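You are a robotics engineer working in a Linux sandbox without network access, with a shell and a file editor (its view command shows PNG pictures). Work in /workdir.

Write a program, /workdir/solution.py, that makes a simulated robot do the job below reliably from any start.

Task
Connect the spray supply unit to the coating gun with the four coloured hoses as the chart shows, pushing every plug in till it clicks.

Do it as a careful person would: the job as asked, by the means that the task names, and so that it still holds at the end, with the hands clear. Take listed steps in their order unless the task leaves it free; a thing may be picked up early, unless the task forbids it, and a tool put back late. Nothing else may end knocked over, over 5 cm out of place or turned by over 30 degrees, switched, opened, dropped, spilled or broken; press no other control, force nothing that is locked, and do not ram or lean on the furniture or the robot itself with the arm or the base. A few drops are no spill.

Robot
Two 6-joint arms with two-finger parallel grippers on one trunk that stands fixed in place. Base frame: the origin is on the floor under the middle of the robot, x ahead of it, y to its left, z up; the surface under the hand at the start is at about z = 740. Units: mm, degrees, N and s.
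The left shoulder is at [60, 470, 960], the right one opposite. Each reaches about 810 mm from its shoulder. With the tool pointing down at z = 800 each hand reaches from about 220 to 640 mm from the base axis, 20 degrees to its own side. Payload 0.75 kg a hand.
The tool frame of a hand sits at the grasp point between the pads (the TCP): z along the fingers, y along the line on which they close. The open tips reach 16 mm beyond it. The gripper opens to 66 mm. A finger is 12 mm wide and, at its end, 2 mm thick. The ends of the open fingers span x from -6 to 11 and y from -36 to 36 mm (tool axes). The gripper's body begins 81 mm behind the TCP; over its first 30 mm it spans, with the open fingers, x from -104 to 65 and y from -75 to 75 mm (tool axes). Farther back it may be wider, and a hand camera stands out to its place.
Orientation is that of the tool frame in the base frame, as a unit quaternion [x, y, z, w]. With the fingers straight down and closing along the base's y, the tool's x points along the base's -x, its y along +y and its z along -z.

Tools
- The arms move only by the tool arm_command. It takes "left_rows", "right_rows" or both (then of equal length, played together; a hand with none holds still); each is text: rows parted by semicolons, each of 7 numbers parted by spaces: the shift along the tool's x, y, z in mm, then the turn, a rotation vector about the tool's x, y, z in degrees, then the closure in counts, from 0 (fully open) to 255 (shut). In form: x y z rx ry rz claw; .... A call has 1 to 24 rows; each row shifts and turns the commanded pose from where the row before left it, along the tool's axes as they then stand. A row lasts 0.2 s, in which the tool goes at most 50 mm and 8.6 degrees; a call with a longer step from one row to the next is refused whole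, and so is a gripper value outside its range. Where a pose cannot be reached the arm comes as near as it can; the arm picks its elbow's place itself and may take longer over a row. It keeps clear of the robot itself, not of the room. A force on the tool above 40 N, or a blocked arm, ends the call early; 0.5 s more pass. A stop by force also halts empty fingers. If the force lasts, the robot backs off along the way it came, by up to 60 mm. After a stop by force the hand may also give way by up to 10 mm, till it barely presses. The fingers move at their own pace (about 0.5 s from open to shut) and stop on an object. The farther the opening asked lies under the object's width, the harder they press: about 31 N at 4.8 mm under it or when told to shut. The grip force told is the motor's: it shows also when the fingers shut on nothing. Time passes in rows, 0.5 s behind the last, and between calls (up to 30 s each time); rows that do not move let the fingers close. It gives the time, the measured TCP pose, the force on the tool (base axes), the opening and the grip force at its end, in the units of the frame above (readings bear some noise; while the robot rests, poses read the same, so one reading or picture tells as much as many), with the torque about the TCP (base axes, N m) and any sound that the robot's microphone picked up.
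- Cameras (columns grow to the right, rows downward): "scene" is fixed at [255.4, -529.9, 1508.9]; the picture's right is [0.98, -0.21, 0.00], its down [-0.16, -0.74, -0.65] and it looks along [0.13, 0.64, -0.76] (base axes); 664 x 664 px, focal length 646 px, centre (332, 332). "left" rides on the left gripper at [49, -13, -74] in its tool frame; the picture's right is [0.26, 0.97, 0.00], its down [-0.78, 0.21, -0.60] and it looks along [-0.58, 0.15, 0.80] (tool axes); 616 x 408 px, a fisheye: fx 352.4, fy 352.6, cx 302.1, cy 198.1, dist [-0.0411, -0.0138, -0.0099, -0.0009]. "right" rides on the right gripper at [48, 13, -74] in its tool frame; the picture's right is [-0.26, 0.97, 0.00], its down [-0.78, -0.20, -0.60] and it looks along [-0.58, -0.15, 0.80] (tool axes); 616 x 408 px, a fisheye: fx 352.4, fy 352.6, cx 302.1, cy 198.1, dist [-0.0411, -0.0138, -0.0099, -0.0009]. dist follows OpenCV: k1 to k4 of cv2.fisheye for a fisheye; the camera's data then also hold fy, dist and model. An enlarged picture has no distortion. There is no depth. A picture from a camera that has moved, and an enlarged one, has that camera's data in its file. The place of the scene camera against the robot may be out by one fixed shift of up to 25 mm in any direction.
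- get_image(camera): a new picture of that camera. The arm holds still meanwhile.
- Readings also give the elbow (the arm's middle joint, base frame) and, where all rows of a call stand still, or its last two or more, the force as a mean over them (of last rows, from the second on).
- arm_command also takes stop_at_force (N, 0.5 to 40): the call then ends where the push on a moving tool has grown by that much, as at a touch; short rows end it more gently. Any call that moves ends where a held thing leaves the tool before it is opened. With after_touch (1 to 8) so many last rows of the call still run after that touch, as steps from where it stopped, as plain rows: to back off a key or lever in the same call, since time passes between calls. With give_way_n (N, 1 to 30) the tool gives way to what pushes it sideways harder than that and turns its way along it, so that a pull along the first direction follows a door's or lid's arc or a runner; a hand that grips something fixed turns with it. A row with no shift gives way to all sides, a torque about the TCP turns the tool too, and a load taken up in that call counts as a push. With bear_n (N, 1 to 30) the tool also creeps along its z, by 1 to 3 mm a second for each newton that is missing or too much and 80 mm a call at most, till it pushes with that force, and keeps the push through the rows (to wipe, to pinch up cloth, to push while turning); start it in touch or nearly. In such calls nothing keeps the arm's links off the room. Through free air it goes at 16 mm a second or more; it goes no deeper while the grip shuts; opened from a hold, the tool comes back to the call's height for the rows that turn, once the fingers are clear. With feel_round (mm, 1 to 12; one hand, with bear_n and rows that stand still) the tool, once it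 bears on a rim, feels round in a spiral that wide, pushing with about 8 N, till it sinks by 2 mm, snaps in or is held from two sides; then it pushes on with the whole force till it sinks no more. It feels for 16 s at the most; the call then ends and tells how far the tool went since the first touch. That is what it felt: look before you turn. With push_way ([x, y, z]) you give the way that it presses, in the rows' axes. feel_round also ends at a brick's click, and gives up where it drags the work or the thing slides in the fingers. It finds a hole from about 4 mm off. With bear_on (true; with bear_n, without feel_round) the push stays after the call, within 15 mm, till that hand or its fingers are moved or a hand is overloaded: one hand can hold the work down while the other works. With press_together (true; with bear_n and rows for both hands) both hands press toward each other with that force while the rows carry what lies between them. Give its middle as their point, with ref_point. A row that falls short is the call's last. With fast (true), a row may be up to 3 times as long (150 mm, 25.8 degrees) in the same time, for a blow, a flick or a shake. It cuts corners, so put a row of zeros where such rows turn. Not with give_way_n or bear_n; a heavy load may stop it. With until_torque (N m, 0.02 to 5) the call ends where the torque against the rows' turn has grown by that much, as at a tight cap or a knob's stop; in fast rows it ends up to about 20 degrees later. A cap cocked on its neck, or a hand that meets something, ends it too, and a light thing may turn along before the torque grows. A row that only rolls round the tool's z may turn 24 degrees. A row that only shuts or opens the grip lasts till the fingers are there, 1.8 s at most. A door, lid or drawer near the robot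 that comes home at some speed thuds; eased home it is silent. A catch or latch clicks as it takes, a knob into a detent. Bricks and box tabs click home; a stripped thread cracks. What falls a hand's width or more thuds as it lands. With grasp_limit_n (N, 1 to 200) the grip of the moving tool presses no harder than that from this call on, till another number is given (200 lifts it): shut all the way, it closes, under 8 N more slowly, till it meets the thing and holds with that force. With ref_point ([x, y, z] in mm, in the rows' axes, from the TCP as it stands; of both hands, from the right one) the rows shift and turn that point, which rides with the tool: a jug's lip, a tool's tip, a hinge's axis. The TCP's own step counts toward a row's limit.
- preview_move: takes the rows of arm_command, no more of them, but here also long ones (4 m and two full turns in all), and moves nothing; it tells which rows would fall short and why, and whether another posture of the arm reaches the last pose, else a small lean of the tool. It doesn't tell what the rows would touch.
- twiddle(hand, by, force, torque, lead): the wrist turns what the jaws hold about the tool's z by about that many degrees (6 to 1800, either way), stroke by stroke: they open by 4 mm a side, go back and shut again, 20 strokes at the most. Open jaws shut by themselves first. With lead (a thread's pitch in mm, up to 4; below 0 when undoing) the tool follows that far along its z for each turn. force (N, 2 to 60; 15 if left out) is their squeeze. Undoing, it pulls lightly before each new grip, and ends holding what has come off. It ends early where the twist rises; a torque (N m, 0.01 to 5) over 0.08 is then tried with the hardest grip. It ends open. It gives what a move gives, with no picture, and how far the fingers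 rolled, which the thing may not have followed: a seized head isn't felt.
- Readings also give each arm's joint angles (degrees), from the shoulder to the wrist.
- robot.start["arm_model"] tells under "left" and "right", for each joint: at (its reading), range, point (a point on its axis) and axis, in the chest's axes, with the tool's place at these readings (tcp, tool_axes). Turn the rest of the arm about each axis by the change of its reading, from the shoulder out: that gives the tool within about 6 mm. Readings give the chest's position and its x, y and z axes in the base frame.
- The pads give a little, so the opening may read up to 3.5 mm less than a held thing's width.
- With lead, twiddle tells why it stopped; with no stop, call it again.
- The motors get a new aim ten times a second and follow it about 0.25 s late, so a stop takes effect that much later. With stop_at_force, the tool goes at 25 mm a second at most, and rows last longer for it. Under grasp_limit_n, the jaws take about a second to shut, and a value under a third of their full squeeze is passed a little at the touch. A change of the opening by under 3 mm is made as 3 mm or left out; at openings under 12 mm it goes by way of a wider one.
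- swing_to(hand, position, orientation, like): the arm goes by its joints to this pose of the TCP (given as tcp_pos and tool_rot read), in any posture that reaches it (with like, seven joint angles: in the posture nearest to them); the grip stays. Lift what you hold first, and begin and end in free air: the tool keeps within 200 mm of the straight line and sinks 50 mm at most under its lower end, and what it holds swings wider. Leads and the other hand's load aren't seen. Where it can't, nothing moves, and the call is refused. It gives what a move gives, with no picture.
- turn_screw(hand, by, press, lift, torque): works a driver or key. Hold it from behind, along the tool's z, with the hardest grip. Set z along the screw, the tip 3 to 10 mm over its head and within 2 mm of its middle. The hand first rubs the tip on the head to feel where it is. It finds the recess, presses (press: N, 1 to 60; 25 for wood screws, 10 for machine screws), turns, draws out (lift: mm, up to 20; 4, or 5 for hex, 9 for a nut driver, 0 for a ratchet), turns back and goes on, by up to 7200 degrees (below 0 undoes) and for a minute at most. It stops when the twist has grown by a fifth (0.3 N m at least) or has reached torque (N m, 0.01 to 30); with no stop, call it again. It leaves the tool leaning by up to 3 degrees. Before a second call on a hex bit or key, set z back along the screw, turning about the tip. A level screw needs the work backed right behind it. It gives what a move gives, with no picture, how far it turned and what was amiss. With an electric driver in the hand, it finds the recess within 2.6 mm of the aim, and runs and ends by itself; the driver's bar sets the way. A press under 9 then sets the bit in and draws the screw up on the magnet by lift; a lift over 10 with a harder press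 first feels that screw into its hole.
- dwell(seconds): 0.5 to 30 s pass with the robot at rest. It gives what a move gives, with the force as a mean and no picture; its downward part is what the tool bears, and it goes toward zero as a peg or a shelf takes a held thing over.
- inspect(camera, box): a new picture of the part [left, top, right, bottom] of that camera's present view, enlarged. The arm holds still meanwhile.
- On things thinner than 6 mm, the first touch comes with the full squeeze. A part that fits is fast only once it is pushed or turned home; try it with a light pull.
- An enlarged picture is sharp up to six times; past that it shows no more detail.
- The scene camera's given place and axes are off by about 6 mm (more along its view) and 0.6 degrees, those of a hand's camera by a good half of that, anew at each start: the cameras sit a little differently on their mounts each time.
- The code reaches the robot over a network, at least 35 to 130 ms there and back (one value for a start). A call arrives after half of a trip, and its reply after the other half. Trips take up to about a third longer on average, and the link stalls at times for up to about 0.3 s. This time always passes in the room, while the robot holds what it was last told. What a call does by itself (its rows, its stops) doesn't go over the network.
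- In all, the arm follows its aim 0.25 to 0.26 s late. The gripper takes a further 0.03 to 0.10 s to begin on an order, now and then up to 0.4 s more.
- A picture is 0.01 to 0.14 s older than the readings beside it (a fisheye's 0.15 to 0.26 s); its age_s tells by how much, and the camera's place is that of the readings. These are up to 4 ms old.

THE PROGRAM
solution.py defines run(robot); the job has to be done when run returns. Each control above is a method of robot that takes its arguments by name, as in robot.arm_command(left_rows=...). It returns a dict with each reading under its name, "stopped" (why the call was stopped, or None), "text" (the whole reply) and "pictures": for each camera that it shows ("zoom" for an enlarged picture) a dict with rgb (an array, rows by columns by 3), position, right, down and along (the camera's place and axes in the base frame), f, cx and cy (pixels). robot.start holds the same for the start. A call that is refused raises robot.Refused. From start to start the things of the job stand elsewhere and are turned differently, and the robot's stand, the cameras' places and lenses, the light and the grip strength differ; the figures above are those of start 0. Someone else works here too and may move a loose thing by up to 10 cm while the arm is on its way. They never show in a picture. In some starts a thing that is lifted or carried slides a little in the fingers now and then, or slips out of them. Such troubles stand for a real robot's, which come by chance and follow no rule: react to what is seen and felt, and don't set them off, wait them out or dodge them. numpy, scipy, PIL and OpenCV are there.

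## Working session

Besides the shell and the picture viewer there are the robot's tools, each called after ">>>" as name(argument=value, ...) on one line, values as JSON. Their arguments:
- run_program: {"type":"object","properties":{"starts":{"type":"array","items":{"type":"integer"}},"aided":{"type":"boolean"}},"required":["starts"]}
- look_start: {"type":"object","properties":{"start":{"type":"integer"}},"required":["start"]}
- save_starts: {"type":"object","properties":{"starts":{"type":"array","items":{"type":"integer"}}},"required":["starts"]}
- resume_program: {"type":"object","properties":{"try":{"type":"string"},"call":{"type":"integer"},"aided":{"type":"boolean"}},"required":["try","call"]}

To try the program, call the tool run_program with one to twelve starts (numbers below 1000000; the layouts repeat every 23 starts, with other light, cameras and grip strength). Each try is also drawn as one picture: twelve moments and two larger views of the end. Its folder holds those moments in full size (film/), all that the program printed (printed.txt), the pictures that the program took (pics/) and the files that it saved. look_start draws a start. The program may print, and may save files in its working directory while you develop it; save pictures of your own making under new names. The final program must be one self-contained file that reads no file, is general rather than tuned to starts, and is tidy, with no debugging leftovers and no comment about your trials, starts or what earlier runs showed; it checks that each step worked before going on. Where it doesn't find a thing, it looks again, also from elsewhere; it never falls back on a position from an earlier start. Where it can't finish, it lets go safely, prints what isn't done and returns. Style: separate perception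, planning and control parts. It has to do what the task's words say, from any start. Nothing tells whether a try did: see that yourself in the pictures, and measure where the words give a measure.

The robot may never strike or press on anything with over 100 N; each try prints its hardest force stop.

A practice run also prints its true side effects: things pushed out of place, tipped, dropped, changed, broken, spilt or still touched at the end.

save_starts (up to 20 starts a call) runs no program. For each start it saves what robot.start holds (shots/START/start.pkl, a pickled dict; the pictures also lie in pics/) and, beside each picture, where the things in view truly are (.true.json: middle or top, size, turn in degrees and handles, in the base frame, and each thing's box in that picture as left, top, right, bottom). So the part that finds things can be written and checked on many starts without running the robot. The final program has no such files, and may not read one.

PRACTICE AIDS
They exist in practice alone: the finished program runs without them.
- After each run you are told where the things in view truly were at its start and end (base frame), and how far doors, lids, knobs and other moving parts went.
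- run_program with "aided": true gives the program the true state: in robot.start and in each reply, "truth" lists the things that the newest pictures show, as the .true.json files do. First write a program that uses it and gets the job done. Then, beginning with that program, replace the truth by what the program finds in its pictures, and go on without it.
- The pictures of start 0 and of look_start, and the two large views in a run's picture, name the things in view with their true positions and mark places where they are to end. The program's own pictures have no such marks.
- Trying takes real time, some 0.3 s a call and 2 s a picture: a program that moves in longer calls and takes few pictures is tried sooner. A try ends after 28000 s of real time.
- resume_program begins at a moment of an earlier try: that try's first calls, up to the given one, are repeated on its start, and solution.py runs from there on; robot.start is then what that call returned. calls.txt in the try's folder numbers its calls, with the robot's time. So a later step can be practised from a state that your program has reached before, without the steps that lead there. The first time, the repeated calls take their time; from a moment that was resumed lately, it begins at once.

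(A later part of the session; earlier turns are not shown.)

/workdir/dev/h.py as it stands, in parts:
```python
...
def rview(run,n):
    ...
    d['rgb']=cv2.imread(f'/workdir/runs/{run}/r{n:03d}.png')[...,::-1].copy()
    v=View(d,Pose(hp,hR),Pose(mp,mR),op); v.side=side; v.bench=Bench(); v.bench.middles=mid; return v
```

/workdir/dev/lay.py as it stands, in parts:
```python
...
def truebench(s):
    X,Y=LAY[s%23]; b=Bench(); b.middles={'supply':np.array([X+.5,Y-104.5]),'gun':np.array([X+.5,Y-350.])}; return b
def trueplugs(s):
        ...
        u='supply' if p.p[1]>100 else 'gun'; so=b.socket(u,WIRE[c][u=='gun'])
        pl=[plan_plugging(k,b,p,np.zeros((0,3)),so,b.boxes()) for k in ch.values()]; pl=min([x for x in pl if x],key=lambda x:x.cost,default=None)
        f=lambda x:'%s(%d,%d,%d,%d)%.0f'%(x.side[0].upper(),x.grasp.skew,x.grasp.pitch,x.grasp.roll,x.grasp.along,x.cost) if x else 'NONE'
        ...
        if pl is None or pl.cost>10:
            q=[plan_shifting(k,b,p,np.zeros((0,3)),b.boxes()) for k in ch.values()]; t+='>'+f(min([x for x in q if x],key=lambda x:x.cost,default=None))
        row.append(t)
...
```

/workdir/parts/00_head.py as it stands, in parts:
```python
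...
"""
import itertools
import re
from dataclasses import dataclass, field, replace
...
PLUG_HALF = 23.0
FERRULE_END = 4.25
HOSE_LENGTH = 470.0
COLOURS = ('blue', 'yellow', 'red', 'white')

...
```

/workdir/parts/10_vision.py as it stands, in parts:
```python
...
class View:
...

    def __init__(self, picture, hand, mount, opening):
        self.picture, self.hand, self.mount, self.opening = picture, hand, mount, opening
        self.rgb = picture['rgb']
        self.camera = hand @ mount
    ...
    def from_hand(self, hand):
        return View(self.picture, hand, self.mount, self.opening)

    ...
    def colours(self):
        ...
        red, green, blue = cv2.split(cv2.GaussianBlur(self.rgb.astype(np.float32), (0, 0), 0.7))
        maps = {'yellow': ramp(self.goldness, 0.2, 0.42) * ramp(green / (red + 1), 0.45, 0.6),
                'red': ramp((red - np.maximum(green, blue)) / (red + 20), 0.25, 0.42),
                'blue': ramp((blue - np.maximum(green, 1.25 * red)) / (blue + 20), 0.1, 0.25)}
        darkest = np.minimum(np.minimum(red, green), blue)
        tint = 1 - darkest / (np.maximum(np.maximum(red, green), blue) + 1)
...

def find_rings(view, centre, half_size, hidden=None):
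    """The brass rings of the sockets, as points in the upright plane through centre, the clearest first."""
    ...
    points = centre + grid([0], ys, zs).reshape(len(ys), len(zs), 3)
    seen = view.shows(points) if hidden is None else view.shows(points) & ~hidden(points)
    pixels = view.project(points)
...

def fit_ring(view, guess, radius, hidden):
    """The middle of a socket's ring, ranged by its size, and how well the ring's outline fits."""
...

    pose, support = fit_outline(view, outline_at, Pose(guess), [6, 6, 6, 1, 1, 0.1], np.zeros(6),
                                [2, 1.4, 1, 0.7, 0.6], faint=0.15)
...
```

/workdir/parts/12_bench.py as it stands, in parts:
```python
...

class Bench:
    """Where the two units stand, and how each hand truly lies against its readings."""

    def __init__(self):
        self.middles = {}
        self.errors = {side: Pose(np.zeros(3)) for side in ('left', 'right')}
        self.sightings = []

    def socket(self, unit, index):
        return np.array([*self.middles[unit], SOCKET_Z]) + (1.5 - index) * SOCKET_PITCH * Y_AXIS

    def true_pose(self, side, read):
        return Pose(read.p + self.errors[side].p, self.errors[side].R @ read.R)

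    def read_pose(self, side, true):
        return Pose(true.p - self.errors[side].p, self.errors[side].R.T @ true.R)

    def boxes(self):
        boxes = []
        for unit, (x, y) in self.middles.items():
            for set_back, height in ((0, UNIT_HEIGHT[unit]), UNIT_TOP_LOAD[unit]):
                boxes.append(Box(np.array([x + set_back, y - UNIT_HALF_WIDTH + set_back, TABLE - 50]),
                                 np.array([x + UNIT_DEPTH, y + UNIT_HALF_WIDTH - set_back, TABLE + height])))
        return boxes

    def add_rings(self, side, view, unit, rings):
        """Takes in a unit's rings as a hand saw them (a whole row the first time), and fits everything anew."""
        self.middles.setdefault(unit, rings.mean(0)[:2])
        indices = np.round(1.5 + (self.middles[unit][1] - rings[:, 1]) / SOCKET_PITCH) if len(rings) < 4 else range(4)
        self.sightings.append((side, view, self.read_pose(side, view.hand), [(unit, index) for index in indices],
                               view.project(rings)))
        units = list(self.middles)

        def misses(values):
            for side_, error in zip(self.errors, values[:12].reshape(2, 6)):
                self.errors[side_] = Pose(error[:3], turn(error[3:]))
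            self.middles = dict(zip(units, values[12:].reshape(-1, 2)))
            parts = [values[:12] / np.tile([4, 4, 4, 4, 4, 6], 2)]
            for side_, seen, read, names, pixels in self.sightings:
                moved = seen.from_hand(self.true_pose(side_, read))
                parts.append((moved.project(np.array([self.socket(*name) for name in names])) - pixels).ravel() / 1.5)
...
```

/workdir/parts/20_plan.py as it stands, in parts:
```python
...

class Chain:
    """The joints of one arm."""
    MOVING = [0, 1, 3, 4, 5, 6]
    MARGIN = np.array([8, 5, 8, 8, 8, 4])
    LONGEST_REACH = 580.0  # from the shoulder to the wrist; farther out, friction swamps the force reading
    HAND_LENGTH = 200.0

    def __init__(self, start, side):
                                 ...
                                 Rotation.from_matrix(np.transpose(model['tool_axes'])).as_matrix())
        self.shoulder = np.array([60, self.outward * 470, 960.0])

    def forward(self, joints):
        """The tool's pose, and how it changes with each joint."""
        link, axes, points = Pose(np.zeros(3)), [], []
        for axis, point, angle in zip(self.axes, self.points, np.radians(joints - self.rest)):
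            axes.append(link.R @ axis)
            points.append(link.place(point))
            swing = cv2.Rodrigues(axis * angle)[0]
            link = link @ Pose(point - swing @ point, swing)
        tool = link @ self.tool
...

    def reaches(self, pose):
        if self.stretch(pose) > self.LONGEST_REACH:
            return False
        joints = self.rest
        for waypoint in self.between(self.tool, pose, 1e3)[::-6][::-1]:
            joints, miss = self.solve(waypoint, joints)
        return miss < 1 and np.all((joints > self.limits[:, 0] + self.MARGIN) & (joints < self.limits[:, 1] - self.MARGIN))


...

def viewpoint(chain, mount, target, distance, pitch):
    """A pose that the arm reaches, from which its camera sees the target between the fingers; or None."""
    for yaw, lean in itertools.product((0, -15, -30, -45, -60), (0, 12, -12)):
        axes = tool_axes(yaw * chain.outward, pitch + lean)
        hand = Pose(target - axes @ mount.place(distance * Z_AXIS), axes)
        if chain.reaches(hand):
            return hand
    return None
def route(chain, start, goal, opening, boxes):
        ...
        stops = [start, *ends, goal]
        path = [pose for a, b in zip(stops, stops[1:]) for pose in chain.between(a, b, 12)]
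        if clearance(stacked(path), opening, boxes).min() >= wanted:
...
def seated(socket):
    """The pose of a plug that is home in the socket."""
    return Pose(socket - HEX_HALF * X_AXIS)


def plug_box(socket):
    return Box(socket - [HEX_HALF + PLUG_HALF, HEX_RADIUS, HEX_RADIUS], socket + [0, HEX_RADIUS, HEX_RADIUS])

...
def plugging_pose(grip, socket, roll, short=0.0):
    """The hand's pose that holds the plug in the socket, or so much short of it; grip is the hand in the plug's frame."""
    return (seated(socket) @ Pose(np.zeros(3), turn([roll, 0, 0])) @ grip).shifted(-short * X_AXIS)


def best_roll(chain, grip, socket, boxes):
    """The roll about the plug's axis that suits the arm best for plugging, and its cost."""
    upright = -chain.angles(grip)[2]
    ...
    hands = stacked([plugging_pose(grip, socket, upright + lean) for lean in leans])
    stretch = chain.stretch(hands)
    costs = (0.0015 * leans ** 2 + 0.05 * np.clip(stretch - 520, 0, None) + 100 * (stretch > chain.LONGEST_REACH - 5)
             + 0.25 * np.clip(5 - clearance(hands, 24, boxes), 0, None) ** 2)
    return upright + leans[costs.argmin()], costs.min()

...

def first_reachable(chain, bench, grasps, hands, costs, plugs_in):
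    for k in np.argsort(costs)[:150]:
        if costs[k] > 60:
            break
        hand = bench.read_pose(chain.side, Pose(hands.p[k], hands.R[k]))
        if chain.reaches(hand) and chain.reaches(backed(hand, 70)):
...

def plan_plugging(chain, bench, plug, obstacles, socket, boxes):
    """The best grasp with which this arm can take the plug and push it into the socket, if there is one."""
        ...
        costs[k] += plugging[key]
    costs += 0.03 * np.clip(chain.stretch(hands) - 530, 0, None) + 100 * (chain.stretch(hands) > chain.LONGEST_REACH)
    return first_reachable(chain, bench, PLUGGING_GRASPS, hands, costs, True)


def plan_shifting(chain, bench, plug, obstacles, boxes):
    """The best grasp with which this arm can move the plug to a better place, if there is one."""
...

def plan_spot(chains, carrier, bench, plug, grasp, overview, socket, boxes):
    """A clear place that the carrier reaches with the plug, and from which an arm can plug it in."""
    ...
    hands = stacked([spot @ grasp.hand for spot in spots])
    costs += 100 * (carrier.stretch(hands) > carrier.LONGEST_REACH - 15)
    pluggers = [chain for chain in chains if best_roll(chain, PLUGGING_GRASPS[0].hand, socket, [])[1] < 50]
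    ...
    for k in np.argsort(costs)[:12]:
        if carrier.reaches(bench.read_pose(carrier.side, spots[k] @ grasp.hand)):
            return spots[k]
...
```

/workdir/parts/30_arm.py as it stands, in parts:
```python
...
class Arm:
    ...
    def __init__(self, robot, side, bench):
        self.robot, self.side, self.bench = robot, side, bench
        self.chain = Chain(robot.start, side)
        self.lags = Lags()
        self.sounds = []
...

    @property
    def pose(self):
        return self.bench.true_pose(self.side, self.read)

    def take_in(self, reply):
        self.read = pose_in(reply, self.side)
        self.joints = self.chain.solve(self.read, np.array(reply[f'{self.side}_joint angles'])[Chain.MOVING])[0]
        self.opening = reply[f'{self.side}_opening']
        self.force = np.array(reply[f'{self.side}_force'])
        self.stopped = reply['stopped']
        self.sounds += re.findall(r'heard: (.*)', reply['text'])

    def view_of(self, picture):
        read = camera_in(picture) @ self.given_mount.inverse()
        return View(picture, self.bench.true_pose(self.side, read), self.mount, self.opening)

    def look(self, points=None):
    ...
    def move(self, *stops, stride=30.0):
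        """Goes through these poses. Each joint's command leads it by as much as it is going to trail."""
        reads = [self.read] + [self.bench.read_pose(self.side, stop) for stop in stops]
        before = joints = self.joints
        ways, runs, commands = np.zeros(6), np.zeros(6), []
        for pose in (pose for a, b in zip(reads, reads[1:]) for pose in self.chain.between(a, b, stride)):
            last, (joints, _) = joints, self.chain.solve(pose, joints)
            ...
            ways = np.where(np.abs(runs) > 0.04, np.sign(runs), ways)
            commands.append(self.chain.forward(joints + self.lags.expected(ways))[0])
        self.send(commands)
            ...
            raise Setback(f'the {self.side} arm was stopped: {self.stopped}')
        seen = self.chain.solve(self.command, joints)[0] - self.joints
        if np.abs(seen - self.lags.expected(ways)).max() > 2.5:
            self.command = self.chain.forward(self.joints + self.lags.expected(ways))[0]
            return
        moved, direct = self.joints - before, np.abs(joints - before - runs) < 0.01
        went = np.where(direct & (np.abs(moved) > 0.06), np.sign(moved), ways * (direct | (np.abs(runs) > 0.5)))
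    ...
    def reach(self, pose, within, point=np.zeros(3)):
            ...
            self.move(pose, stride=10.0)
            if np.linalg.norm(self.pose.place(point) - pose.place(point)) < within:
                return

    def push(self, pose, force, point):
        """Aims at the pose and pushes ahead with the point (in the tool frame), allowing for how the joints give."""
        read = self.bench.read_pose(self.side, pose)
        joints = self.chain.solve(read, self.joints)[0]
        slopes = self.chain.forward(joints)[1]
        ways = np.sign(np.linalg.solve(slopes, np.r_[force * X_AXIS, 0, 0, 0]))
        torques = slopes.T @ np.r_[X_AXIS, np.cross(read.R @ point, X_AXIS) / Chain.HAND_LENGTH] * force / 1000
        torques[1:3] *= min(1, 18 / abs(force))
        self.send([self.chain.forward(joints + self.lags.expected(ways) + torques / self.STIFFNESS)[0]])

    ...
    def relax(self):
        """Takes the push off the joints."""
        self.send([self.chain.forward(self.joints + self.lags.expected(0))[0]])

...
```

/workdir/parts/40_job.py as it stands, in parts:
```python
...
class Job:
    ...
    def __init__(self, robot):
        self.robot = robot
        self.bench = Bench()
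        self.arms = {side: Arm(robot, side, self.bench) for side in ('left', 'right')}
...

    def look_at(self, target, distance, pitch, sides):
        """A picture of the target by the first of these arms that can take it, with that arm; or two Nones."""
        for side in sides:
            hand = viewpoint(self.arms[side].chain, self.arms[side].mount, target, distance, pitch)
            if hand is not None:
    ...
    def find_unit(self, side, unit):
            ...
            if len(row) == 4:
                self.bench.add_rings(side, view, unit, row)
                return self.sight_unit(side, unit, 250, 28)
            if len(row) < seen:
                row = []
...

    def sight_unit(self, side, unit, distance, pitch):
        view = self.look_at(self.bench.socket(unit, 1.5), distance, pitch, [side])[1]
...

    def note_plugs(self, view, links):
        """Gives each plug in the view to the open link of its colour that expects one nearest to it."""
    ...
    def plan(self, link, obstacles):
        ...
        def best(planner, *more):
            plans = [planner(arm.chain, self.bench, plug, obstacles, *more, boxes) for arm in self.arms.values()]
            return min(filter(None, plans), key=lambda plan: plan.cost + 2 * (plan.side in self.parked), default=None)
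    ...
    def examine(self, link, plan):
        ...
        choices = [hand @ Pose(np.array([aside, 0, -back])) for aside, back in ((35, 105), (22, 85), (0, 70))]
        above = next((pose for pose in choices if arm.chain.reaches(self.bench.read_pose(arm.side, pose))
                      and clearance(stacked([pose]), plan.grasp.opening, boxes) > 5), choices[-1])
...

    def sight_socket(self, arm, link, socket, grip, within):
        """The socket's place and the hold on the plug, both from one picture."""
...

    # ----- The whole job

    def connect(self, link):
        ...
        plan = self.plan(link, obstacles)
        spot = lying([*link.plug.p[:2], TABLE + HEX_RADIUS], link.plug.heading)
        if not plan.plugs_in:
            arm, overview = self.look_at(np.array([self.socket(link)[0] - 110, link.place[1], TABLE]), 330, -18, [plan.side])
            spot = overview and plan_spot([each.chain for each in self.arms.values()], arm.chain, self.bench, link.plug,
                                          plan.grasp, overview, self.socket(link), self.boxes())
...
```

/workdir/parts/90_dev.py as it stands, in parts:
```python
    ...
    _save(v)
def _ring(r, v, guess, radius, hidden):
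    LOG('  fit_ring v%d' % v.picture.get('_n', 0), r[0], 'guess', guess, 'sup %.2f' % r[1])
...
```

View /workdir/tmp/m.jpg

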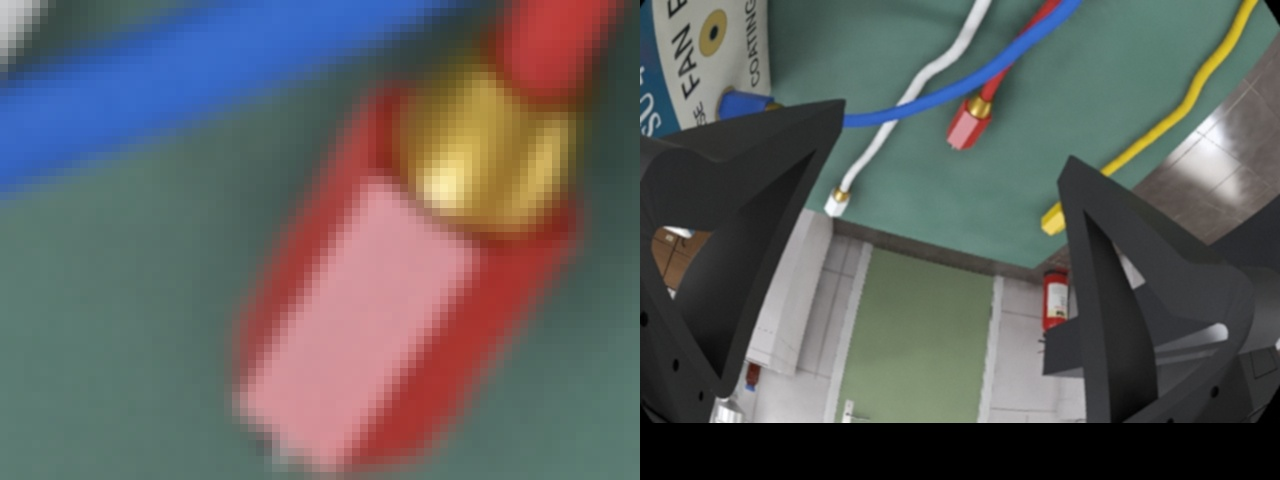

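```bash
cd /workdir && rm parts/95_exp.py && cp -r parts tmp/parts_before_refactor && python3 - <<'E'
import re
def sub(path, old, new, count=1):
    s=open(path).read(); assert s.count(old)>=1, (path, old); open(path,'w').write(s.replace(old,new,count))
V='parts/10_vision.py'
sub(V,"""        maps = {'yellow': ramp(self.goldness, 0.2, 0.42) * ramp(green / (red + 1), 0.45, 0.6),
                'red': ramp((red - np.maximum(green, blue)) / (red + 20), 0.25, 0.42),
                'blue': ramp((blue - np.maximum(green, 1.25 * red)) / (blue + 20), 0.1, 0.25)}
""","""        maps = {'yellow': ramp((np.minimum(red, green) - blue) / (green.clip(0, 150) + 20), 0.2, 0.42)
                * ramp(green / (red + 1), 0.45, 0.6),
                'red': ramp((red - np.maximum(green, blue)) / (red.clip(0, 105) + 20), 0.25, 0.42),
                'blue': ramp((blue - np.maximum(green, 1.25 * red)) / (blue.clip(0, 130) + 20), 0.1, 0.25)}
""")
sub('parts/00_head.py',"import itertools\n","import copy\nimport itertools\n")
sub('parts/00_head.py',"FERRULE_END = 4.25\n","FERRULE_END = 4.25\nSEAT = 10.8  # from the middle of a plug that is home to the front of the socket's ring\n")

B='parts/12_bench.py'
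s=open(B).read()
s=s[:s.index('class Bench:')]+'''class Bench:
    """Where the two units stand, and how each arm truly lies against its readings."""
    ERRORS = np.array([1.2, 0.8, 1.2, 3.5, 2, 2.5, 1.5, 1.5, 2, 0.35, 0.35, 0.35])  # see Chain.corrected

    def __init__(self, start):
        self.middles = {}
        self.chains = {side: Chain(start, side) for side in ('left', 'right')}
        self.sightings = []

    def socket(self, unit, index):
        return np.array([*self.middles[unit], SOCKET_Z]) + np.multiply.outer(1.5 - index, SOCKET_PITCH * Y_AXIS)

    def boxes(self):
        boxes = []
        for unit, (x, y) in self.middles.items():
            for set_back, height in ((0, UNIT_HEIGHT[unit]), UNIT_TOP_LOAD[unit]):
                boxes.append(Box(np.array([x + set_back, y - UNIT_HALF_WIDTH + set_back, TABLE - 50]),
                                 np.array([x + UNIT_DEPTH, y + UNIT_HALF_WIDTH - set_back, TABLE + height])))
        return boxes

    def add_rings(self, side, view, unit, indices, rings):
        """Takes in some of a unit's rings as a hand saw them (all of them the first time), and fits everything anew."""
        self.middles.setdefault(unit, rings.mean(0)[:2])
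        self.sightings.append((side, view, unit, np.array(indices), view.project(rings)))
        units, given = list(self.middles), [chain.given for chain in self.chains.values()]
        count = 2 * len(self.ERRORS)

        def misses(values):
            errors = values[:count].reshape(2, -1) * self.ERRORS
            self.chains = {chain.side: chain.corrected(error) for chain, error in zip(given, errors)}
            self.middles = dict(zip(units, values[count:].reshape(-1, 2)))
            parts = [values[:count]]
            for seen_by, seen, name, sockets, pixels in self.sightings:
                moved = seen.from_hand(self.chains[seen_by].forward(seen.joints)[0])
                miss = moved.project(self.socket(name, sockets)) - pixels
                parts += [(miss - miss.mean(0)).ravel() / 0.5, miss.mean(0) / 0.9]
            return np.concatenate(parts)

        first = np.r_[np.zeros(count), np.ravel([self.middles[name] for name in units])]
        rough = least_squares(misses, first).x
        misses(least_squares(misses, rough, loss='soft_l1', f_scale=2.0).x)
'''
open(B,'w').write(s)
sub(V,"""    def __init__(self, picture, hand, mount, opening):
        self.picture, self.hand, self.mount, self.opening = picture, hand, mount, opening
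""","""    def __init__(self, picture, hand, mount, opening, joints=None):
        self.picture, self.hand, self.mount, self.opening, self.joints = picture, hand, mount, opening, joints
""")
sub(V,"return View(self.picture, hand, self.mount, self.opening)","return View(self.picture, hand, self.mount, self.opening, self.joints)")
E
sed -n 1,40p runs/015_start13/log.txt | cut -c1-220
```

```text
  0.0 #0   mount [ 47.5 -12.4 -75.5]
  0.0 #0   row supply [506.2 304.2 504.2 259.1 502.3 212.5]
  5.4 #1   r move [ 270. -500.  990.] [ 0. -0.  0.] err [-2.   1.4 -4. ] [ 1.4  0.2 -0.1] F [1.6 2.4 8.5] open 66.0
  7.6 #2   l move [355.9 219.3 988.1] [ 0. -0.  0.] err [-1.1  0.6 -2.8] [ 0.5  0.6 -0.1] F [ 2.3 -1.1  6.1] open 66.0
  7.6 #3   mount [ 47.5 -12.4 -75.7]
  7.6 #3   row supply [508.8 306.8 507.2 260.4 505.5 214.8 503.1 168.9]
  7.6 #3   bench {'supply': array([506.9, 240.2])} {'left': (array([-0. ,  0. ,  0.1]), array([-0.7, -0.3,  1.8])), 'right': (array([ 0.,  0., -0.]), array([-0.,  0., -0.]))}
 10.9 #4   l move [363.  214.7 855.7] [ 0. 28.  0.] err [-0.4 -1.5  1.1] [-0.4 -0.   0.1] F [ 2.  -1.7  7.1] open 66.0
 10.9 #5   bench {'supply': array([502.1, 250.3])} {'left': (array([-0., -0.,  2.]), array([0.6, 0.8, 3.8])), 'right': (array([ 0., -0., -0.]), array([0., 0., 0.]))}
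 10.9 #5   mount [ 49.4  12.4 -68.4]
 10.9 #5   row gun [513.9  31.8 517.3 -14.  521.4 -61.1]
 15.4 #6   l move [270. 500. 990.] [ 0. -0.  0.] err [-1.6  0.9  2.7] [-0.2 -1.3  0.2] F [ 1.1 -1.2 -9.1] open 66.0
 20.1 #7   r move [331.6  25.1 960.1] [ 0. 12.  0.] err [-5.9  3.6  1.8] [ 0.1 -0.2 -0.2] F [-12.4 -29.7  -8. ] open 66.0
 20.1 #8   mount [ 49.4  12.4 -68.3]
 20.1 #8   row gun [514.1  77.5 519.2  30.6 524.5 -17.1 528.6 -65.1]
 20.1 #8   bench {'supply': array([502.1, 250.3]), 'gun': array([507.7,   1.9])} {'left': (array([ 0., -0.,  2.]), array([0.6, 0.8, 3.8])), 'right': (array([ 0. ,  0. , -0.5]), array([ 1.9,  1.6, -3.6]))}
 23.4 #9   r move [361.9  27.7 862.9] [ 0. 28.  0.] err [-1.7  2.1  1.4] [0.4 0.1 0. ] F [2.7 6.7 5. ] open 66.0
 23.4 #10   bench {'supply': array([502.1, 250.3]), 'gun': array([506.3,   0.9])} {'left': (array([-0., -0.,  2.]), array([0.6, 0.8, 3.8])), 'right': (array([-0. , -0. , -4.6]), array([ 2.3,  1.2, -4.3]))}
 28.6 #11   r move [ 270. -500.  990.] [ 0. -0.  0.] err [-3.5  2.1  1.6] [ 1.2 -1.2  0. ] F [ 0.5  2.6 -9. ] open 66.0
 31.1 #12   l move [315.1 317.6 964.2] [  0. -18.   0.] err [ 0.4 -2.9  1.4] [-0.2 -0.1 -0.3] F [-9.9  6.9 -4.4] open 66.0
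 31.1 #13   found v13 yellow [283.7 386.7 748.5] head 91 match 0.95 TRUE [289.0, 387.0, 747.0] yaw 89.0 tilt 90 ERR [-5.3 -0.3  1.5]
 31.1 #13   found v13 white [448.1 454.1 748.5] head 78 match 0.91 TRUE [455.0, 452.0, 747.0] yaw 76.0 tilt 90 ERR [-6.9  2.1  1.5]
 31.1 #13   found v13 blue [456.4 298.6 748.6] head 84 match 0.89 TRUE [460.0, 296.0, 747.0] yaw 83.0 tilt 90 ERR [-3.6  2.6  1.6]
 31.1 #13   found v13 red [389.3 329.8 748.5] head 94 match 0.95 TRUE [393.0, 329.0, 748.0] yaw 96.0 tilt 91 ERR [-3.7  0.8  0.5]
 31.1 #13 CONNECT blue hose to socket 1 of the supply unit 1
 31.1 #13   plan left Grasp(skew=-20, pitch=15, roll=-18, along=-7, opening=28) cost 11.1 True 0
 37.0 #14   l move [399.9 251.6 848.6] [ 64.  15. -18.] err [ 1.2 -1.6  0.3] [-0.1 -0.4 -0.2] F [-9.3  8.1  0.7] open 66.0
 37.0 #15   found v15 blue [456.2 300.4 748.5] head 83 match 0.95 TRUE [460.0, 296.0, 747.0] yaw 83.0 tilt 90 ERR [-3.8  4.4  1.5]
 37.0 #15   fit_plug v15 blue [455.1 298.4 750.2] head 84.9 tilt 4.1 moved [-1.2 -2.   1.8] inhand [-38.5   4.7 116.4] pitch 4.1 sup 0.61 match 0.95 TRUE [460.0, 296.0, 747.0] yaw 83.0 tilt 90 ERR [-4.9  2.4  3.2]
 37.0 #15   plan left Grasp(skew=-10, pitch=22, roll=-18, along=-7, opening=28) cost 13.5 True 246
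 39.9 #16   l grip 28 28.1
 41.8 #17   l move [436.7 281.  794.6] [ 74.9  22.  -18. ] err [-0.6 -1.8 -0.2] [-0.1  0.2  0. ] F [-9.5  6.4  6.3] open 28.1
 41.8 #18   fit_plug v18 blue [455.6 295.  750.7] head 83.8 tilt 0.6 moved [ 0.5 -3.4  0.5] inhand [-2.1 -1.4 50. ] pitch 18.6 sup 0.78 match 0.95 TRUE [460.0, 296.0, 747.0] yaw 83.0 tilt 90 ERR [-4.4 -1.   3.7]
 43.7 #19   l move [443.7 283.  779.2] [ 73.8  22.  -18. ] err [ 0.3 -1.2  0.3] [-0.3  0.  -0.2] F [-8.9  5.5  5.5] open 28.1
 45.0 #20   l move [449.9 287.6 764.8] [ 73.8  22.  -18. ] err [-0.5 -0.8 -0.2] [-0.3  0.  -0.2] F [-11.    6.    7.9] open 28.1
 46.5 #21   l grip 19.0 19.1
 47.5 #22   l move [450.6 288.1 763.3] [ 73.8  22.  -18. ] err [-0.8  0.1 -0.4] [0.2 0.2 0.1] F [ 0.  -0.7  4.4] open 18.8
 48.9 #23   l grip 0 13.9
 50.2 #24   l move [428.9 273.1 811.6] [ 73.5  22.4 -17.5] err [-2.7  3.7 -6.2] [0.7 0.8 0.6] F [11.1 -6.4 -9.3] open 13.9
 50.2 #25   fit_plug v25 blue [430.8 283.5 793.4] head 74.5 tilt 0.5 moved [ 0.8  1.  -2.2] inhand [-2.8  0.2 14.7] pitch 22.3 sup 0.76 match 0.88 TRUE [433.0, 285.0, 790.0] yaw 73.0 tilt 90 ERR [-2.2 -1.5  3.4]
```

```bash
cd /workdir && python3 - <<'E'
def sub(path, old, new, count=1):
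    s=open(path).read(); assert s.count(old)>=1, (path, old); open(path,'w').write(s.replace(old,new,count))
P='parts/20_plan.py'
sub(P,'''class Chain:
    """The joints of one arm."""
''','''def body_room(hands):
    """How far the hand stays from where the robot would stop it to spare its own stand."""
    stand = Box(np.array([-400, -700, 0.0]), np.array([125, 700, 810.0]))
    return (stand.distance(hands.place(np.array([[-16, 0, -117.0], [-12, 0, -39]]))) - [128, 95]).min(-1)


class Chain:
    """The joints of one arm."""
''')
sub(P,'''    HAND_LENGTH = 200.0
''','''    SHORTEST_REACH = 205.0
    HAND_LENGTH = 200.0
''')
sub(P,'''        self.shoulder = np.array([60, self.outward * 470, 960.0])
''','''        self.shoulder = np.array([60, self.outward * 470, 960.0])
        self.given = self

    def corrected(self, errors):
        """The chain as it truly is: errors holds those of the six joints' zeros, and the tool's shift and turn."""
        true = copy.copy(self.given)
        true.rest = self.given.rest - errors[:6]
        true.tool = self.given.tool @ Pose(errors[6:9], turn(errors[9:]))
        return true
''')
sub(P,'''    def reaches(self, pose):
        if self.stretch(pose) > self.LONGEST_REACH:
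            return False
''','''    def strain(self, hands):
        """A cost for poses near the ends of the arm's range."""
        stretch = self.stretch(hands)
        return (0.04 * np.clip(stretch - 525, 0, None) + 0.1 * np.clip(30 - body_room(hands), 0, None)
                + 100 * ((stretch > self.LONGEST_REACH - 5) | (stretch < self.SHORTEST_REACH) | (body_room(hands) < 3)))

    def reaches(self, pose):
        if not self.SHORTEST_REACH < self.stretch(pose) < self.LONGEST_REACH:
            return False
''')
sub(P,'''        return miss < 1 and np.all((joints > self.limits[:, 0] + self.MARGIN) & (joints < self.limits[:, 1] - self.MARGIN))
''','''        return (miss < 1 and body_room(self.given.forward(joints)[0]) > 10
                and np.all((joints > self.limits[:, 0] + self.MARGIN) & (joints < self.limits[:, 1] - self.MARGIN)))
''')
sub(P,'''def viewpoint(chain, mount, target, distance, pitch):
    """A pose that the arm reaches, from which its camera sees the target between the fingers; or None."""
    for yaw, lean in itertools.product((0, -15, -30, -45, -60), (0, 12, -12)):
        axes = tool_axes(yaw * chain.outward, pitch + lean)
        hand = Pose(target - axes @ mount.place(distance * Z_AXIS), axes)
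        if chain.reaches(hand):
''','''def viewpoint(chain, mount, target, distance, pitch, yaws, boxes):
    """A pose that the arm reaches, from which its camera sees the target between the fingers; or None."""
    for yaw, lean in itertools.product(yaws, (0, 12, -12, 24)):
        axes = tool_axes(yaw * chain.outward, pitch + lean)
        hand = Pose(target - axes @ mount.place(distance * Z_AXIS), axes)
        if hand.p[2] > TABLE + 80 and clearance(stacked([hand]), FULL_OPENING, boxes) > 25 and chain.reaches(hand):
''')
sub(P,'''    return Pose(socket - HEX_HALF * X_AXIS)
''','''    return Pose(socket - SEAT * X_AXIS)
''')
sub(P,"socket - [HEX_HALF + PLUG_HALF, HEX_RADIUS, HEX_RADIUS]","socket - [SEAT + PLUG_HALF, HEX_RADIUS, HEX_RADIUS]")
sub(P,'''    """The hand's pose that holds the plug in the socket, or so much short of it; grip is the hand in the plug's frame."""
    return (seated(socket) @ Pose(np.zeros(3), turn([roll, 0, 0])) @ grip).shifted(-short * X_AXIS)
''','''    """The hand's pose that holds the plug in the socket, or so much short of it; grip is the hand in the plug's frame.

    The plug's tip dips a little, since the push will raise it.
    """
    return Pose(socket - short * X_AXIS, turn([0, 2, 0])) @ Pose(-SEAT * X_AXIS, turn([roll, 0, 0])) @ grip
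''')
sub(P,'''    stretch = chain.stretch(hands)
    costs = (0.0015 * leans ** 2 + 0.05 * np.clip(stretch - 520, 0, None) + 100 * (stretch > chain.LONGEST_REACH - 5)
             + 0.25 * np.clip(5 - clearance(hands, 24, boxes), 0, None) ** 2)
''','''    costs = 0.0015 * leans ** 2 + 1.3 * chain.strain(hands) + 0.25 * np.clip(5 - clearance(hands, 24, boxes), 0, None) ** 2
''')
sub(P,'''def first_reachable(chain, bench, grasps, hands, costs, plugs_in):
''','''def first_reachable(chain, grasps, hands, costs, plugs_in):
    costs = costs + chain.strain(hands)
''')
sub(P,"hand = bench.read_pose(chain.side, Pose(hands.p[k], hands.R[k]))","hand = Pose(hands.p[k], hands.R[k])")
sub(P,"def plan_plugging(chain, bench, plug,","def plan_plugging(chain, plug,")
sub(P,"def plan_shifting(chain, bench, plug,","def plan_shifting(chain, plug,")
sub(P,"    costs += 0.03 * np.clip(chain.stretch(hands) - 530, 0, None) + 100 * (chain.stretch(hands) > chain.LONGEST_REACH)\n","",2)
sub(P,"first_reachable(chain, bench, ","first_reachable(chain, ",2)
sub(P,"def plan_spot(chains, carrier, bench, plug,","def plan_spot(chains, carrier, plug,")
sub(P,"costs += 100 * (carrier.stretch(hands) > carrier.LONGEST_REACH - 15)","costs += carrier.strain(hands)")
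sub(P,"carrier.reaches(bench.read_pose(carrier.side, spots[k] @ grasp.hand))","carrier.reaches(spots[k] @ grasp.hand)")

A='parts/30_arm.py'
sub(A,"        self.chain = Chain(robot.start, side)\n","")
sub(A,'''    @property
    def pose(self):
        return self.bench.true_pose(self.side, self.read)
''','''    @property
    def chain(self):
        return self.bench.chains[self.side]

    @property
    def pose(self):
        return self.chain.forward(self.joints)[0]

    def command_for(self, joints):
        return self.chain.given.forward(joints)[0]
''')
sub(A,"self.joints = self.chain.solve(self.read, np.array","self.joints = self.chain.given.solve(self.read, np.array")
sub(A,'''        read = camera_in(picture) @ self.given_mount.inverse()
        return View(picture, self.bench.true_pose(self.side, read), self.mount, self.opening)
''','''        joints = self.chain.given.solve(camera_in(picture) @ self.given_mount.inverse(), self.joints)[0]
        return View(picture, self.chain.forward(joints)[0], self.mount, self.opening, joints)
''')
sub(A,'''        reads = [self.read] + [self.bench.read_pose(self.side, stop) for stop in stops]
''','''        stops = [self.pose, *stops]
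''')
sub(A,"for a, b in zip(reads, reads[1:])","for a, b in zip(stops, stops[1:])")
sub(A,"commands.append(self.chain.forward(joints + self.lags.expected(ways))[0])","commands.append(self.command_for(joints + self.lags.expected(ways)))")
sub(A,"seen = self.chain.solve(self.command, joints)[0] - self.joints","seen = self.chain.given.solve(self.command, joints)[0] - self.joints")
sub(A,'''            self.command = self.chain.forward(self.joints + self.lags.expected(ways))[0]
            return
''','''            self.command = self.command_for(self.joints + self.lags.expected(ways))
            if np.linalg.norm(self.pose.p - stops[-1].p) > 25:
                raise Setback(f'the {self.side} arm did not get to its place')
            return
''')
sub(A,'''            if np.linalg.norm(self.pose.place(point) - pose.place(point)) < within:
                return
''','''            miss = np.linalg.norm(self.pose.place(point) - pose.place(point))
            if miss < within:
                return
        if miss > within + 3:
            raise Setback(f'the {self.side} arm did not get to its place')
''')
sub(A,'''        read = self.bench.read_pose(self.side, pose)
        joints = self.chain.solve(read, self.joints)[0]
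''','''        joints = self.chain.solve(pose, self.joints)[0]
''')
sub(A,"np.cross(read.R @ point, X_AXIS)","np.cross(pose.R @ point, X_AXIS)")
sub(A,"self.send([self.chain.forward(joints + self.lags.expected(ways) + torques / self.STIFFNESS)[0]])","self.send([self.command_for(joints + self.lags.expected(ways) + torques / self.STIFFNESS)])")
sub(A,"self.send([self.chain.forward(self.joints + self.lags.expected(0))[0]])","self.send([self.command_for(self.joints + self.lags.expected(0))])")

J='parts/40_job.py'
sub(J,"self.bench = Bench()","self.bench = Bench(robot.start)")
sub(J,'''    def look_at(self, target, distance, pitch, sides):
''','''    def look_at(self, target, distance, pitch, sides, yaws=(0, -15, -30, -45, -60)):
''')
sub(J,"self.arms[side].mount, target, distance, pitch)","self.arms[side].mount, target, distance, pitch, yaws, self.boxes())")
sub(J,'''                self.bench.add_rings(side, view, unit, row)
                return self.sight_unit(side, unit, 250, 28)
''','''                self.bench.add_rings(side, view, unit, range(4), sharpened(view, row, unit))
                return self.calibrate(side, unit)
''')
s=open(J).read()
a=s.index("    def sight_unit("); b=s.index("    def note_plugs(")
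s=s[:a]+'''    def calibrate(self, side, unit):
        """Sights the unit's sockets from several ways, which shows how the arm's joints truly stand."""
        for distance, pitch, yaws in ((215, 25, (0, -15, -30)), (240, 10, (-60, -45, -30)), (240, 10, (55, 40, 25, 10))):
            view = self.look_at(self.bench.socket(unit, 1.5), distance, pitch, [side], yaws)[1]
            if view is not None:
                indices, rings = known_rings(view, self.bench.socket(unit, np.arange(4)))
                if len(rings) > 1:
                    self.bench.add_rings(side, view, unit, indices, sharpened(view, rings, unit))

'''+s[b:]
open(J,'w').write(s)
sub(J,"planner(arm.chain, self.bench, plug,","planner(arm.chain, plug,")
sub(J,"arm.chain.reaches(self.bench.read_pose(arm.side, pose))","arm.chain.reaches(pose)")
sub(J,"arm.chain, self.bench, link.plug,","arm.chain, link.plug,")

sub('parts/12_bench.py','class Bench:','''def known_rings(view, sockets):
    """Which of a row of sockets the view shows, and where."""
    rings = find_rings(view, sockets.mean(0), (115, 45))[:6]
    if not len(rings):
        return [], []
    offsets = (rings[:, None] - sockets).reshape(-1, 3)
    gaps = np.linalg.norm(rings[:, None] - sockets - offsets[:, None, None], axis=-1)
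    best = gaps[np.argmax((gaps < 6).sum((1, 2)) - np.linalg.norm(offsets, axis=1) / 40)]
    indices = np.flatnonzero(best.min(0) < 6)
    return indices, rings[best.argmin(0)[indices]]


def sharpened(view, rings, unit):
    """The rings' places after a fit of their outlines, where that fits."""
    fits = [fit_ring(view, ring, RING_RADIUS[unit], [1.5, 1.5, 1.5]) for ring in rings]
    return np.array([place if support > 0.4 else ring for ring, (place, support) in zip(rings, fits)])


class Bench:''')
V='parts/10_vision.py'
sub(V,"def find_rings(view, centre, half_size, hidden=None):","def nothing(points):\n    return np.zeros(points.shape[:-1], bool)\n\n\ndef find_rings(view, centre, half_size, hidden=nothing):")
sub(V,"seen = view.shows(points) if hidden is None else view.shows(points) & ~hidden(points)","seen = view.shows(points) & ~hidden(points)")
sub(V,"def fit_ring(view, guess, radius, hidden):","def fit_ring(view, guess, radius, spread, hidden=nothing):")
sub(V,"Pose(guess), [6, 6, 6, 1, 1, 0.1],","Pose(guess), [*spread, 1, 1, 0.1],")
E
```

```text
(no output)
```

```bash
cd /workdir && python3 - <<'E'
def sub(path, old, new, count=1):
    s=open(path).read(); assert s.count(old)>=1, (path, old); open(path,'w').write(s.replace(old,new,count))
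J='parts/40_job.py'
sub('parts/12_bench.py',"RING_RADIUS[unit], [1.5, 1.5, 1.5])","RING_RADIUS[unit], [6, 6, 6])")
s=open(J).read()
a=s.index("    def sight_socket("); b=s.index("    # ----- The whole job")
s=s[:a]+'''    def sight(self, arm, link, socket, grip, within):
        """A picture of the held plug before its socket, the hold on the plug, and a test for what the plug hides."""
        self.check_hold(arm)
        around = socket + grid([0], [-1, 1], [-1, 1]) * (within + 13)
        view = arm.look(np.vstack([around, round_plug(arm.pose @ grip.inverse(), 5)]))
        grip = self.held(view, link, grip)
        return view, grip, behind_plug(view, view.hand @ grip.inverse())

    def find_socket(self, arm, link, grip, roll):
        """Carries the plug to its socket. Returns the socket's place and the hold on the plug, as one picture shows them."""
        expected = self.socket(link)
        for aside in (5, -7, 17):
            arm.travel(plugging_pose(grip, expected - aside * Y_AXIS * arm.chain.outward, roll, 45), self.boxes())
            view, grip, hidden = self.sight(arm, link, expected, grip, 16)
            for guess in find_rings(view, expected, (26, 26), hidden):
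                socket, support = fit_ring(view, guess, RING_RADIUS[link.unit], [6, 6, 6], hidden)
                if support > 0.3 and np.abs(guess - expected).max() <= 16:
                    return socket, grip
        raise Setback('the socket was not seen')

    def plug_in(self, arm, link, grip):
        grip = self.held(arm.look(round_plug(arm.pose @ grip.inverse(), 8)), link, grip)
        roll, cost = best_roll(arm.chain, grip, self.socket(link), self.boxes())
        if cost > 40:
            raise Setback('the plug lies badly in the fingers')
        socket, grip = self.find_socket(arm, link, grip, roll)
        for _ in range(4):
            arm.move(plugging_pose(grip, socket, roll, 28), stride=10.0)
            view, grip, hidden = self.sight(arm, link, socket, grip, 6)
            ring, support = max((fit_ring(view, socket + shift, RING_RADIUS[link.unit], [3, 6, 6], hidden)
                                 for shift in grid([0], [0, -2, 2], [0, -2, 2])), key=lambda fit: fit[1])
            socket = ring if support > 0.35 else socket
            if self.push_home(arm, grip, socket, roll):
                link.done = True
                return self.let_go(arm, 26)
        raise Setback('the plug did not click in')

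    def push_home(self, arm, grip, socket, roll):
        """Sets the plug's tip into the socket and pushes ever harder. Returns whether it clicked."""
        home, trim = plugging_pose(grip, socket, roll), np.zeros(3)
        arm.move(plugging_pose(grip, socket, roll, 20), stride=5.0)
        arm.move(plugging_pose(grip, socket, roll, 12), stride=5.0)
        arm.heard('snap')
        for force in (7, 16, 24, 30, 36, 42):
            off = arm.pose.p - home.p
            if force > 24 and off[0] < -7:
                break
            trim = np.clip(trim - 0.7 * off * [0, 1, 1], -3, 3)
            arm.push(home.shifted(max(off[0] + 1.2, -6) * X_AXIS + trim), force, grip.local(np.zeros(3)))
            if arm.stopped or any('snap' in sound for sound in arm.sounds):
                break
        arm.relax()
        return arm.heard('snap')

'''+s[b:]
open(J,'w').write(s)
sub(J,"spot = lying([*link.plug.p[:2], TABLE + HEX_RADIUS], link.plug.heading)","spot = lying([max(link.plug.p[0], self.socket(link)[0] - 170), link.plug.p[1], TABLE + HEX_RADIUS], link.plug.heading)")

D='parts/90_dev.py'
sub(D,"def _ring(r, v, guess, radius, hidden):\n    LOG('  fit_ring v%d' % v.picture.get('_n', 0), r[0], 'guess', guess, 'sup %.2f' % r[1])\n",
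"def _ring(r, v, guess, radius, spread, *a):\n    if spread[0] == 6: LOG('  fit_ring v%d' % v.picture.get('_n', 0), r[0], 'guess', guess, 'sup %.2f' % r[1])\n    v.picture['_sup'] = max(v.picture.get('_sup', 0), r[1]); _S['sup'] = v.picture['_sup']\n    if spread[0] < 6 and r[1] < v.picture['_sup']: return\n")
sub(D,"{k: (e.p, turn_of(e.R)) for k, e in b.errors.items()}))","a[0], a[3], 'off', b.chains[a[0]].given.rest - b.chains[a[0]].rest, (b.chains[a[0]].given.tool.inverse() @ b.chains[a[0]].tool).p))")
sub(D,"q = arm.chain.solve(arm.bench.read_pose(arm.side, g), arm.joints)[0]","q = arm.chain.solve(g, arm.joints)[0]")
sub(D,"'push', f, g.p, 'err', arm.pose.p - g.p,","'push', f, 'off', arm.pose.p - _S['home'].p,")
sub(D,"c = arm.chain.solve(arm.command, arm.joints)[0]","c = arm.chain.given.solve(arm.command, arm.joints)[0]")
sub(D,"before=lambda j, arm, grip, socket, roll: LOG('  PUSH socket', socket,","before=lambda j, arm, grip, socket, roll: _S.update(home=plugging_pose(grip, socket, roll)) or LOG('  PUSH socket', socket, 'sup %.2f' % _S.get('sup', 0),")
sub(D,"dict(_S, truth=None)","dict(_S, truth=None, home=None)")
sub(D,"    if isinstance(o, View): return None\n","    if isinstance(o, View): return None\n    if isinstance(o, Chain): return ('@chain', o.side, o.rest, o.tool.p, o.tool.R)\n")
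sub(D,"        if o[0] == '@robot': return robot\n","        if o[0] == '@robot': return robot\n        if o[0] == '@chain':\n            c = Chain(robot.start, o[1]).corrected(np.zeros(12)); c.rest = o[2]; c.tool = Pose(o[3], o[4]); return c\n")
sub(D,"MAXPRINT, MAXTIME = 4, 1000","MAXPRINT, MAXTIME = 5, 1500")
sub('dev/h.py',"v.bench=Bench()","v.bench=Bench(start(0))")
sub('dev/lay.py',"b=Bench()","b=Bench(start(s%23))")
sub('dev/lay.py',"plan_plugging(k,b,p","plan_plugging(k,p"); sub('dev/lay.py',"plan_shifting(k,b,p","plan_shifting(k,p")
E
dev/mk.sh && cd dev && time python3 lay.py
```

```text
1529 solution.py
0 b:L(-20,38,-18,-3)35>L(0,-15,-38,-31)8 r:L(-20,22,-10,-3)7 w:L(0,30,0,-3)0 y:L(0,30,0,-3)0 b:R(0,30,0,-3)1 r:R(0,22,0,-3)0 w:R(20,22,10,-3)8 y:L(0,38,0,-3)3
1 b:L(-10,22,-10,-7)4 r:L(-20,22,-18,-7)14>L(0,-15,0,0)1 w:L(0,30,0,-3)0 y:L(0,30,0,-3)0 b:R(0,22,0,-3)0 r:R(20,15,18,-7)12>R(0,-15,0,0)1 w:R(0,22,0,-3)0 y:R(0,30,0,-3)1
2 b:L(-10,22,-18,-7)13>L(15,-15,0,0)3 r:L(-20,30,0,-3)3 w:L(0,30,0,-3)0 y:L(0,22,0,-7)2 b:R(-10,15,0,-7)5 r:R(0,22,0,-3)0 w:R(0,22,0,-3)0 y:R(0,22,-10,-3)4
3 b:L(0,30,0,-3)0 r:L(0,22,0,-7)1 w:L(0,30,0,-3)0 y:L(0,30,0,-3)0 b:R(0,30,0,-3)1 r:NONE>R(0,-15,0,0)2 w:R(0,30,0,-3)2 y:R(0,30,0,-3)4
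4 b:L(-20,22,-18,-7)14>L(0,-15,0,0)1 r:L(0,30,0,-3)0 w:L(0,22,0,-3)2 y:L(0,30,0,-3)0 b:R(20,15,18,-7)23>R(0,-15,0,0)1 r:R(0,30,0,-3)1 w:L(20,30,0,-3)3 y:L(0,30,0,-3)1
5 b:L(0,30,0,-3)0 r:L(-10,22,-10,-3)8 w:L(-20,38,-10,-3)10>L(15,-15,0,0)3 y:L(0,22,10,-7)4 b:R(0,30,0,-3)1 r:L(0,30,0,-3)1 w:R(20,22,18,-3)17>R(0,-15,0,0)1 y:L(-20,38,0,-3)5
6 b:L(-20,22,-10,-3)7 r:L(0,22,0,-7)1 w:L(0,22,0,-7)1 y:L(0,22,10,-7)5 b:R(10,22,0,-3)2 r:R(0,15,10,-7)3 w:L(0,30,0,-3)1 y:R(0,22,-10,-3)7
7 b:L(0,30,0,-3)0 r:L(0,15,-18,-7)15>L(0,-15,0,0)1 w:L(0,30,0,-3)0 y:L(0,22,10,-7)4 b:R(10,22,0,-3)1 r:R(20,15,18,-7)12>R(-15,-15,0,7)5 w:R(0,22,0,-3)0 y:R(0,22,0,-3)2
8 b:L(0,30,0,-3)0 r:L(-20,15,-18,-7)46>L(0,-15,-38,-31)8 w:L(0,30,0,-3)0 y:L(0,30,0,-3)0 b:R(0,22,0,-3)0 r:R(10,15,18,-7)10>R(0,0,0,7)1 w:R(0,38,0,-3)1 y:L(0,38,0,-3)1
9 b:L(0,30,0,-3)0 r:L(-10,22,-10,-7)4 w:L(0,30,0,-3)0 y:L(0,22,10,-7)4 b:R(20,30,18,-7)46>R(0,15,30,-31)7 r:R(0,22,0,-3)1 w:R(0,22,0,-3)0 y:R(0,22,-10,-3)4
10 b:L(0,30,0,-3)0 r:L(-20,38,-10,-7)14>L(0,0,-30,-31)6 w:L(0,30,0,-3)0 y:L(0,30,0,-3)0 b:L(20,38,10,-7)15>L(0,0,30,-31)7 r:L(0,38,0,-3)2 w:L(0,22,0,-3)0 y:L(0,38,0,-3)3
11 b:NONE>L(180,0,38,-31)17 r:L(0,22,0,-3)1 w:L(0,30,0,-3)0 y:L(0,30,0,-3)0 b:R(10,22,0,-3)5 r:L(0,38,0,-7)8 w:L(0,38,0,-3)4 y:R(0,38,0,-3)5
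12 b:L(0,30,0,-3)0 r:L(0,30,0,-3)0 w:L(0,30,0,-3)0 y:L(0,30,0,-3)0 b:L(0,38,0,-3)4 r:NONE>R(-15,-15,0,7)4 w:R(0,30,0,-3)4 y:L(10,38,0,-3)4
13 b:L(-20,38,-10,-7)12>L(0,15,-20,-31)6 r:L(0,30,0,-3)0 w:L(0,22,0,-7)1 y:L(0,30,0,-3)0 b:R(0,30,0,-3)1 r:R(0,15,10,-7)4 w:L(0,30,0,-3)1 y:L(0,38,0,-3)1
14 b:L(-20,38,-10,-3)11>L(0,0,-20,-31)6 r:L(-20,30,-10,-3)7 w:L(0,30,0,-3)0 y:L(0,30,0,-3)2 b:R(0,30,0,-3)1 r:L(10,38,0,-3)3 w:L(0,38,0,-3)1 y:R(0,30,0,-3)4
15 b:L(-20,38,-10,-3)10>L(0,0,-20,-31)6 r:L(-20,15,-10,-7)9 w:L(0,30,0,-3)0 y:L(0,30,0,-3)0 b:R(0,22,0,-3)0 r:R(0,15,10,-7)4 w:R(0,22,0,-3)0 y:R(0,30,0,-3)1
16 b:L(-20,22,-10,-3)7 r:L(0,15,-18,-7)25>L(0,-15,0,0)1 w:L(0,30,0,-3)0 y:L(0,22,0,-7)2 b:R(0,22,0,-3)1 r:L(20,30,0,-3)3 w:L(0,22,0,-3)0 y:L(0,22,-10,-3)4
17 b:L(-20,15,-18,-7)37>L(180,0,30,-31)8 r:L(0,30,0,-3)0 w:L(0,30,0,-3)0 y:L(0,30,0,-3)0 b:R(0,22,0,-3)0 r:R(0,22,0,-3)0 w:R(0,22,0,-3)0 y:R(0,30,0,-3)1
18 b:L(0,30,0,-3)0 r:L(0,22,-10,-7)3 w:L(0,30,0,-3)0 y:L(0,30,0,-3)0 b:R(0,22,0,-3)0 r:R(20,22,10,-3)6 w:R(0,30,0,-3)1 y:R(0,30,0,-3)2
19 b:L(0,30,0,-3)0 r:L(-20,30,-18,-3)21>L(180,0,30,-31)9 w:L(0,22,-10,-7)3 y:L(0,22,10,-7)4 b:R(10,22,0,-3)1 r:R(-10,22,0,-3)1 w:R(0,22,0,-3)0 y:R(0,22,0,-3)2
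20 b:L(10,15,-10,-7)8 r:L(-10,22,-10,-7)5 w:L(0,30,0,-3)0 y:L(0,22,0,-7)1 b:R(10,15,18,-7)12>R(0,-15,15,0)5 r:R(0,22,0,-3)0 w:R(0,22,0,-3)0 y:R(0,22,0,-3)0
21 b:L(-10,15,-18,-7)15>L(0,-15,0,0)1 r:L(-10,22,-18,-3)13>L(0,-15,-20,-31)6 w:L(0,30,0,-3)0 y:L(0,30,0,-3)0 b:R(0,22,0,-3)1 r:R(0,22,0,-3)0 w:R(10,22,10,-3)5 y:R(0,30,0,-3)2
22 b:L(-20,30,0,-3)3 r:L(-20,30,-18,-7)27>L(0,-15,-38,-31)8 w:L(0,30,0,-3)0 y:L(0,30,0,-3)0 b:R(0,22,0,-3)1 r:R(0,22,0,-3)0 w:L(0,30,0,-3)1 y:L(0,30,0,-3)1
real	0m50.555s
user	0m45.520s
sys	0m5.033s
```

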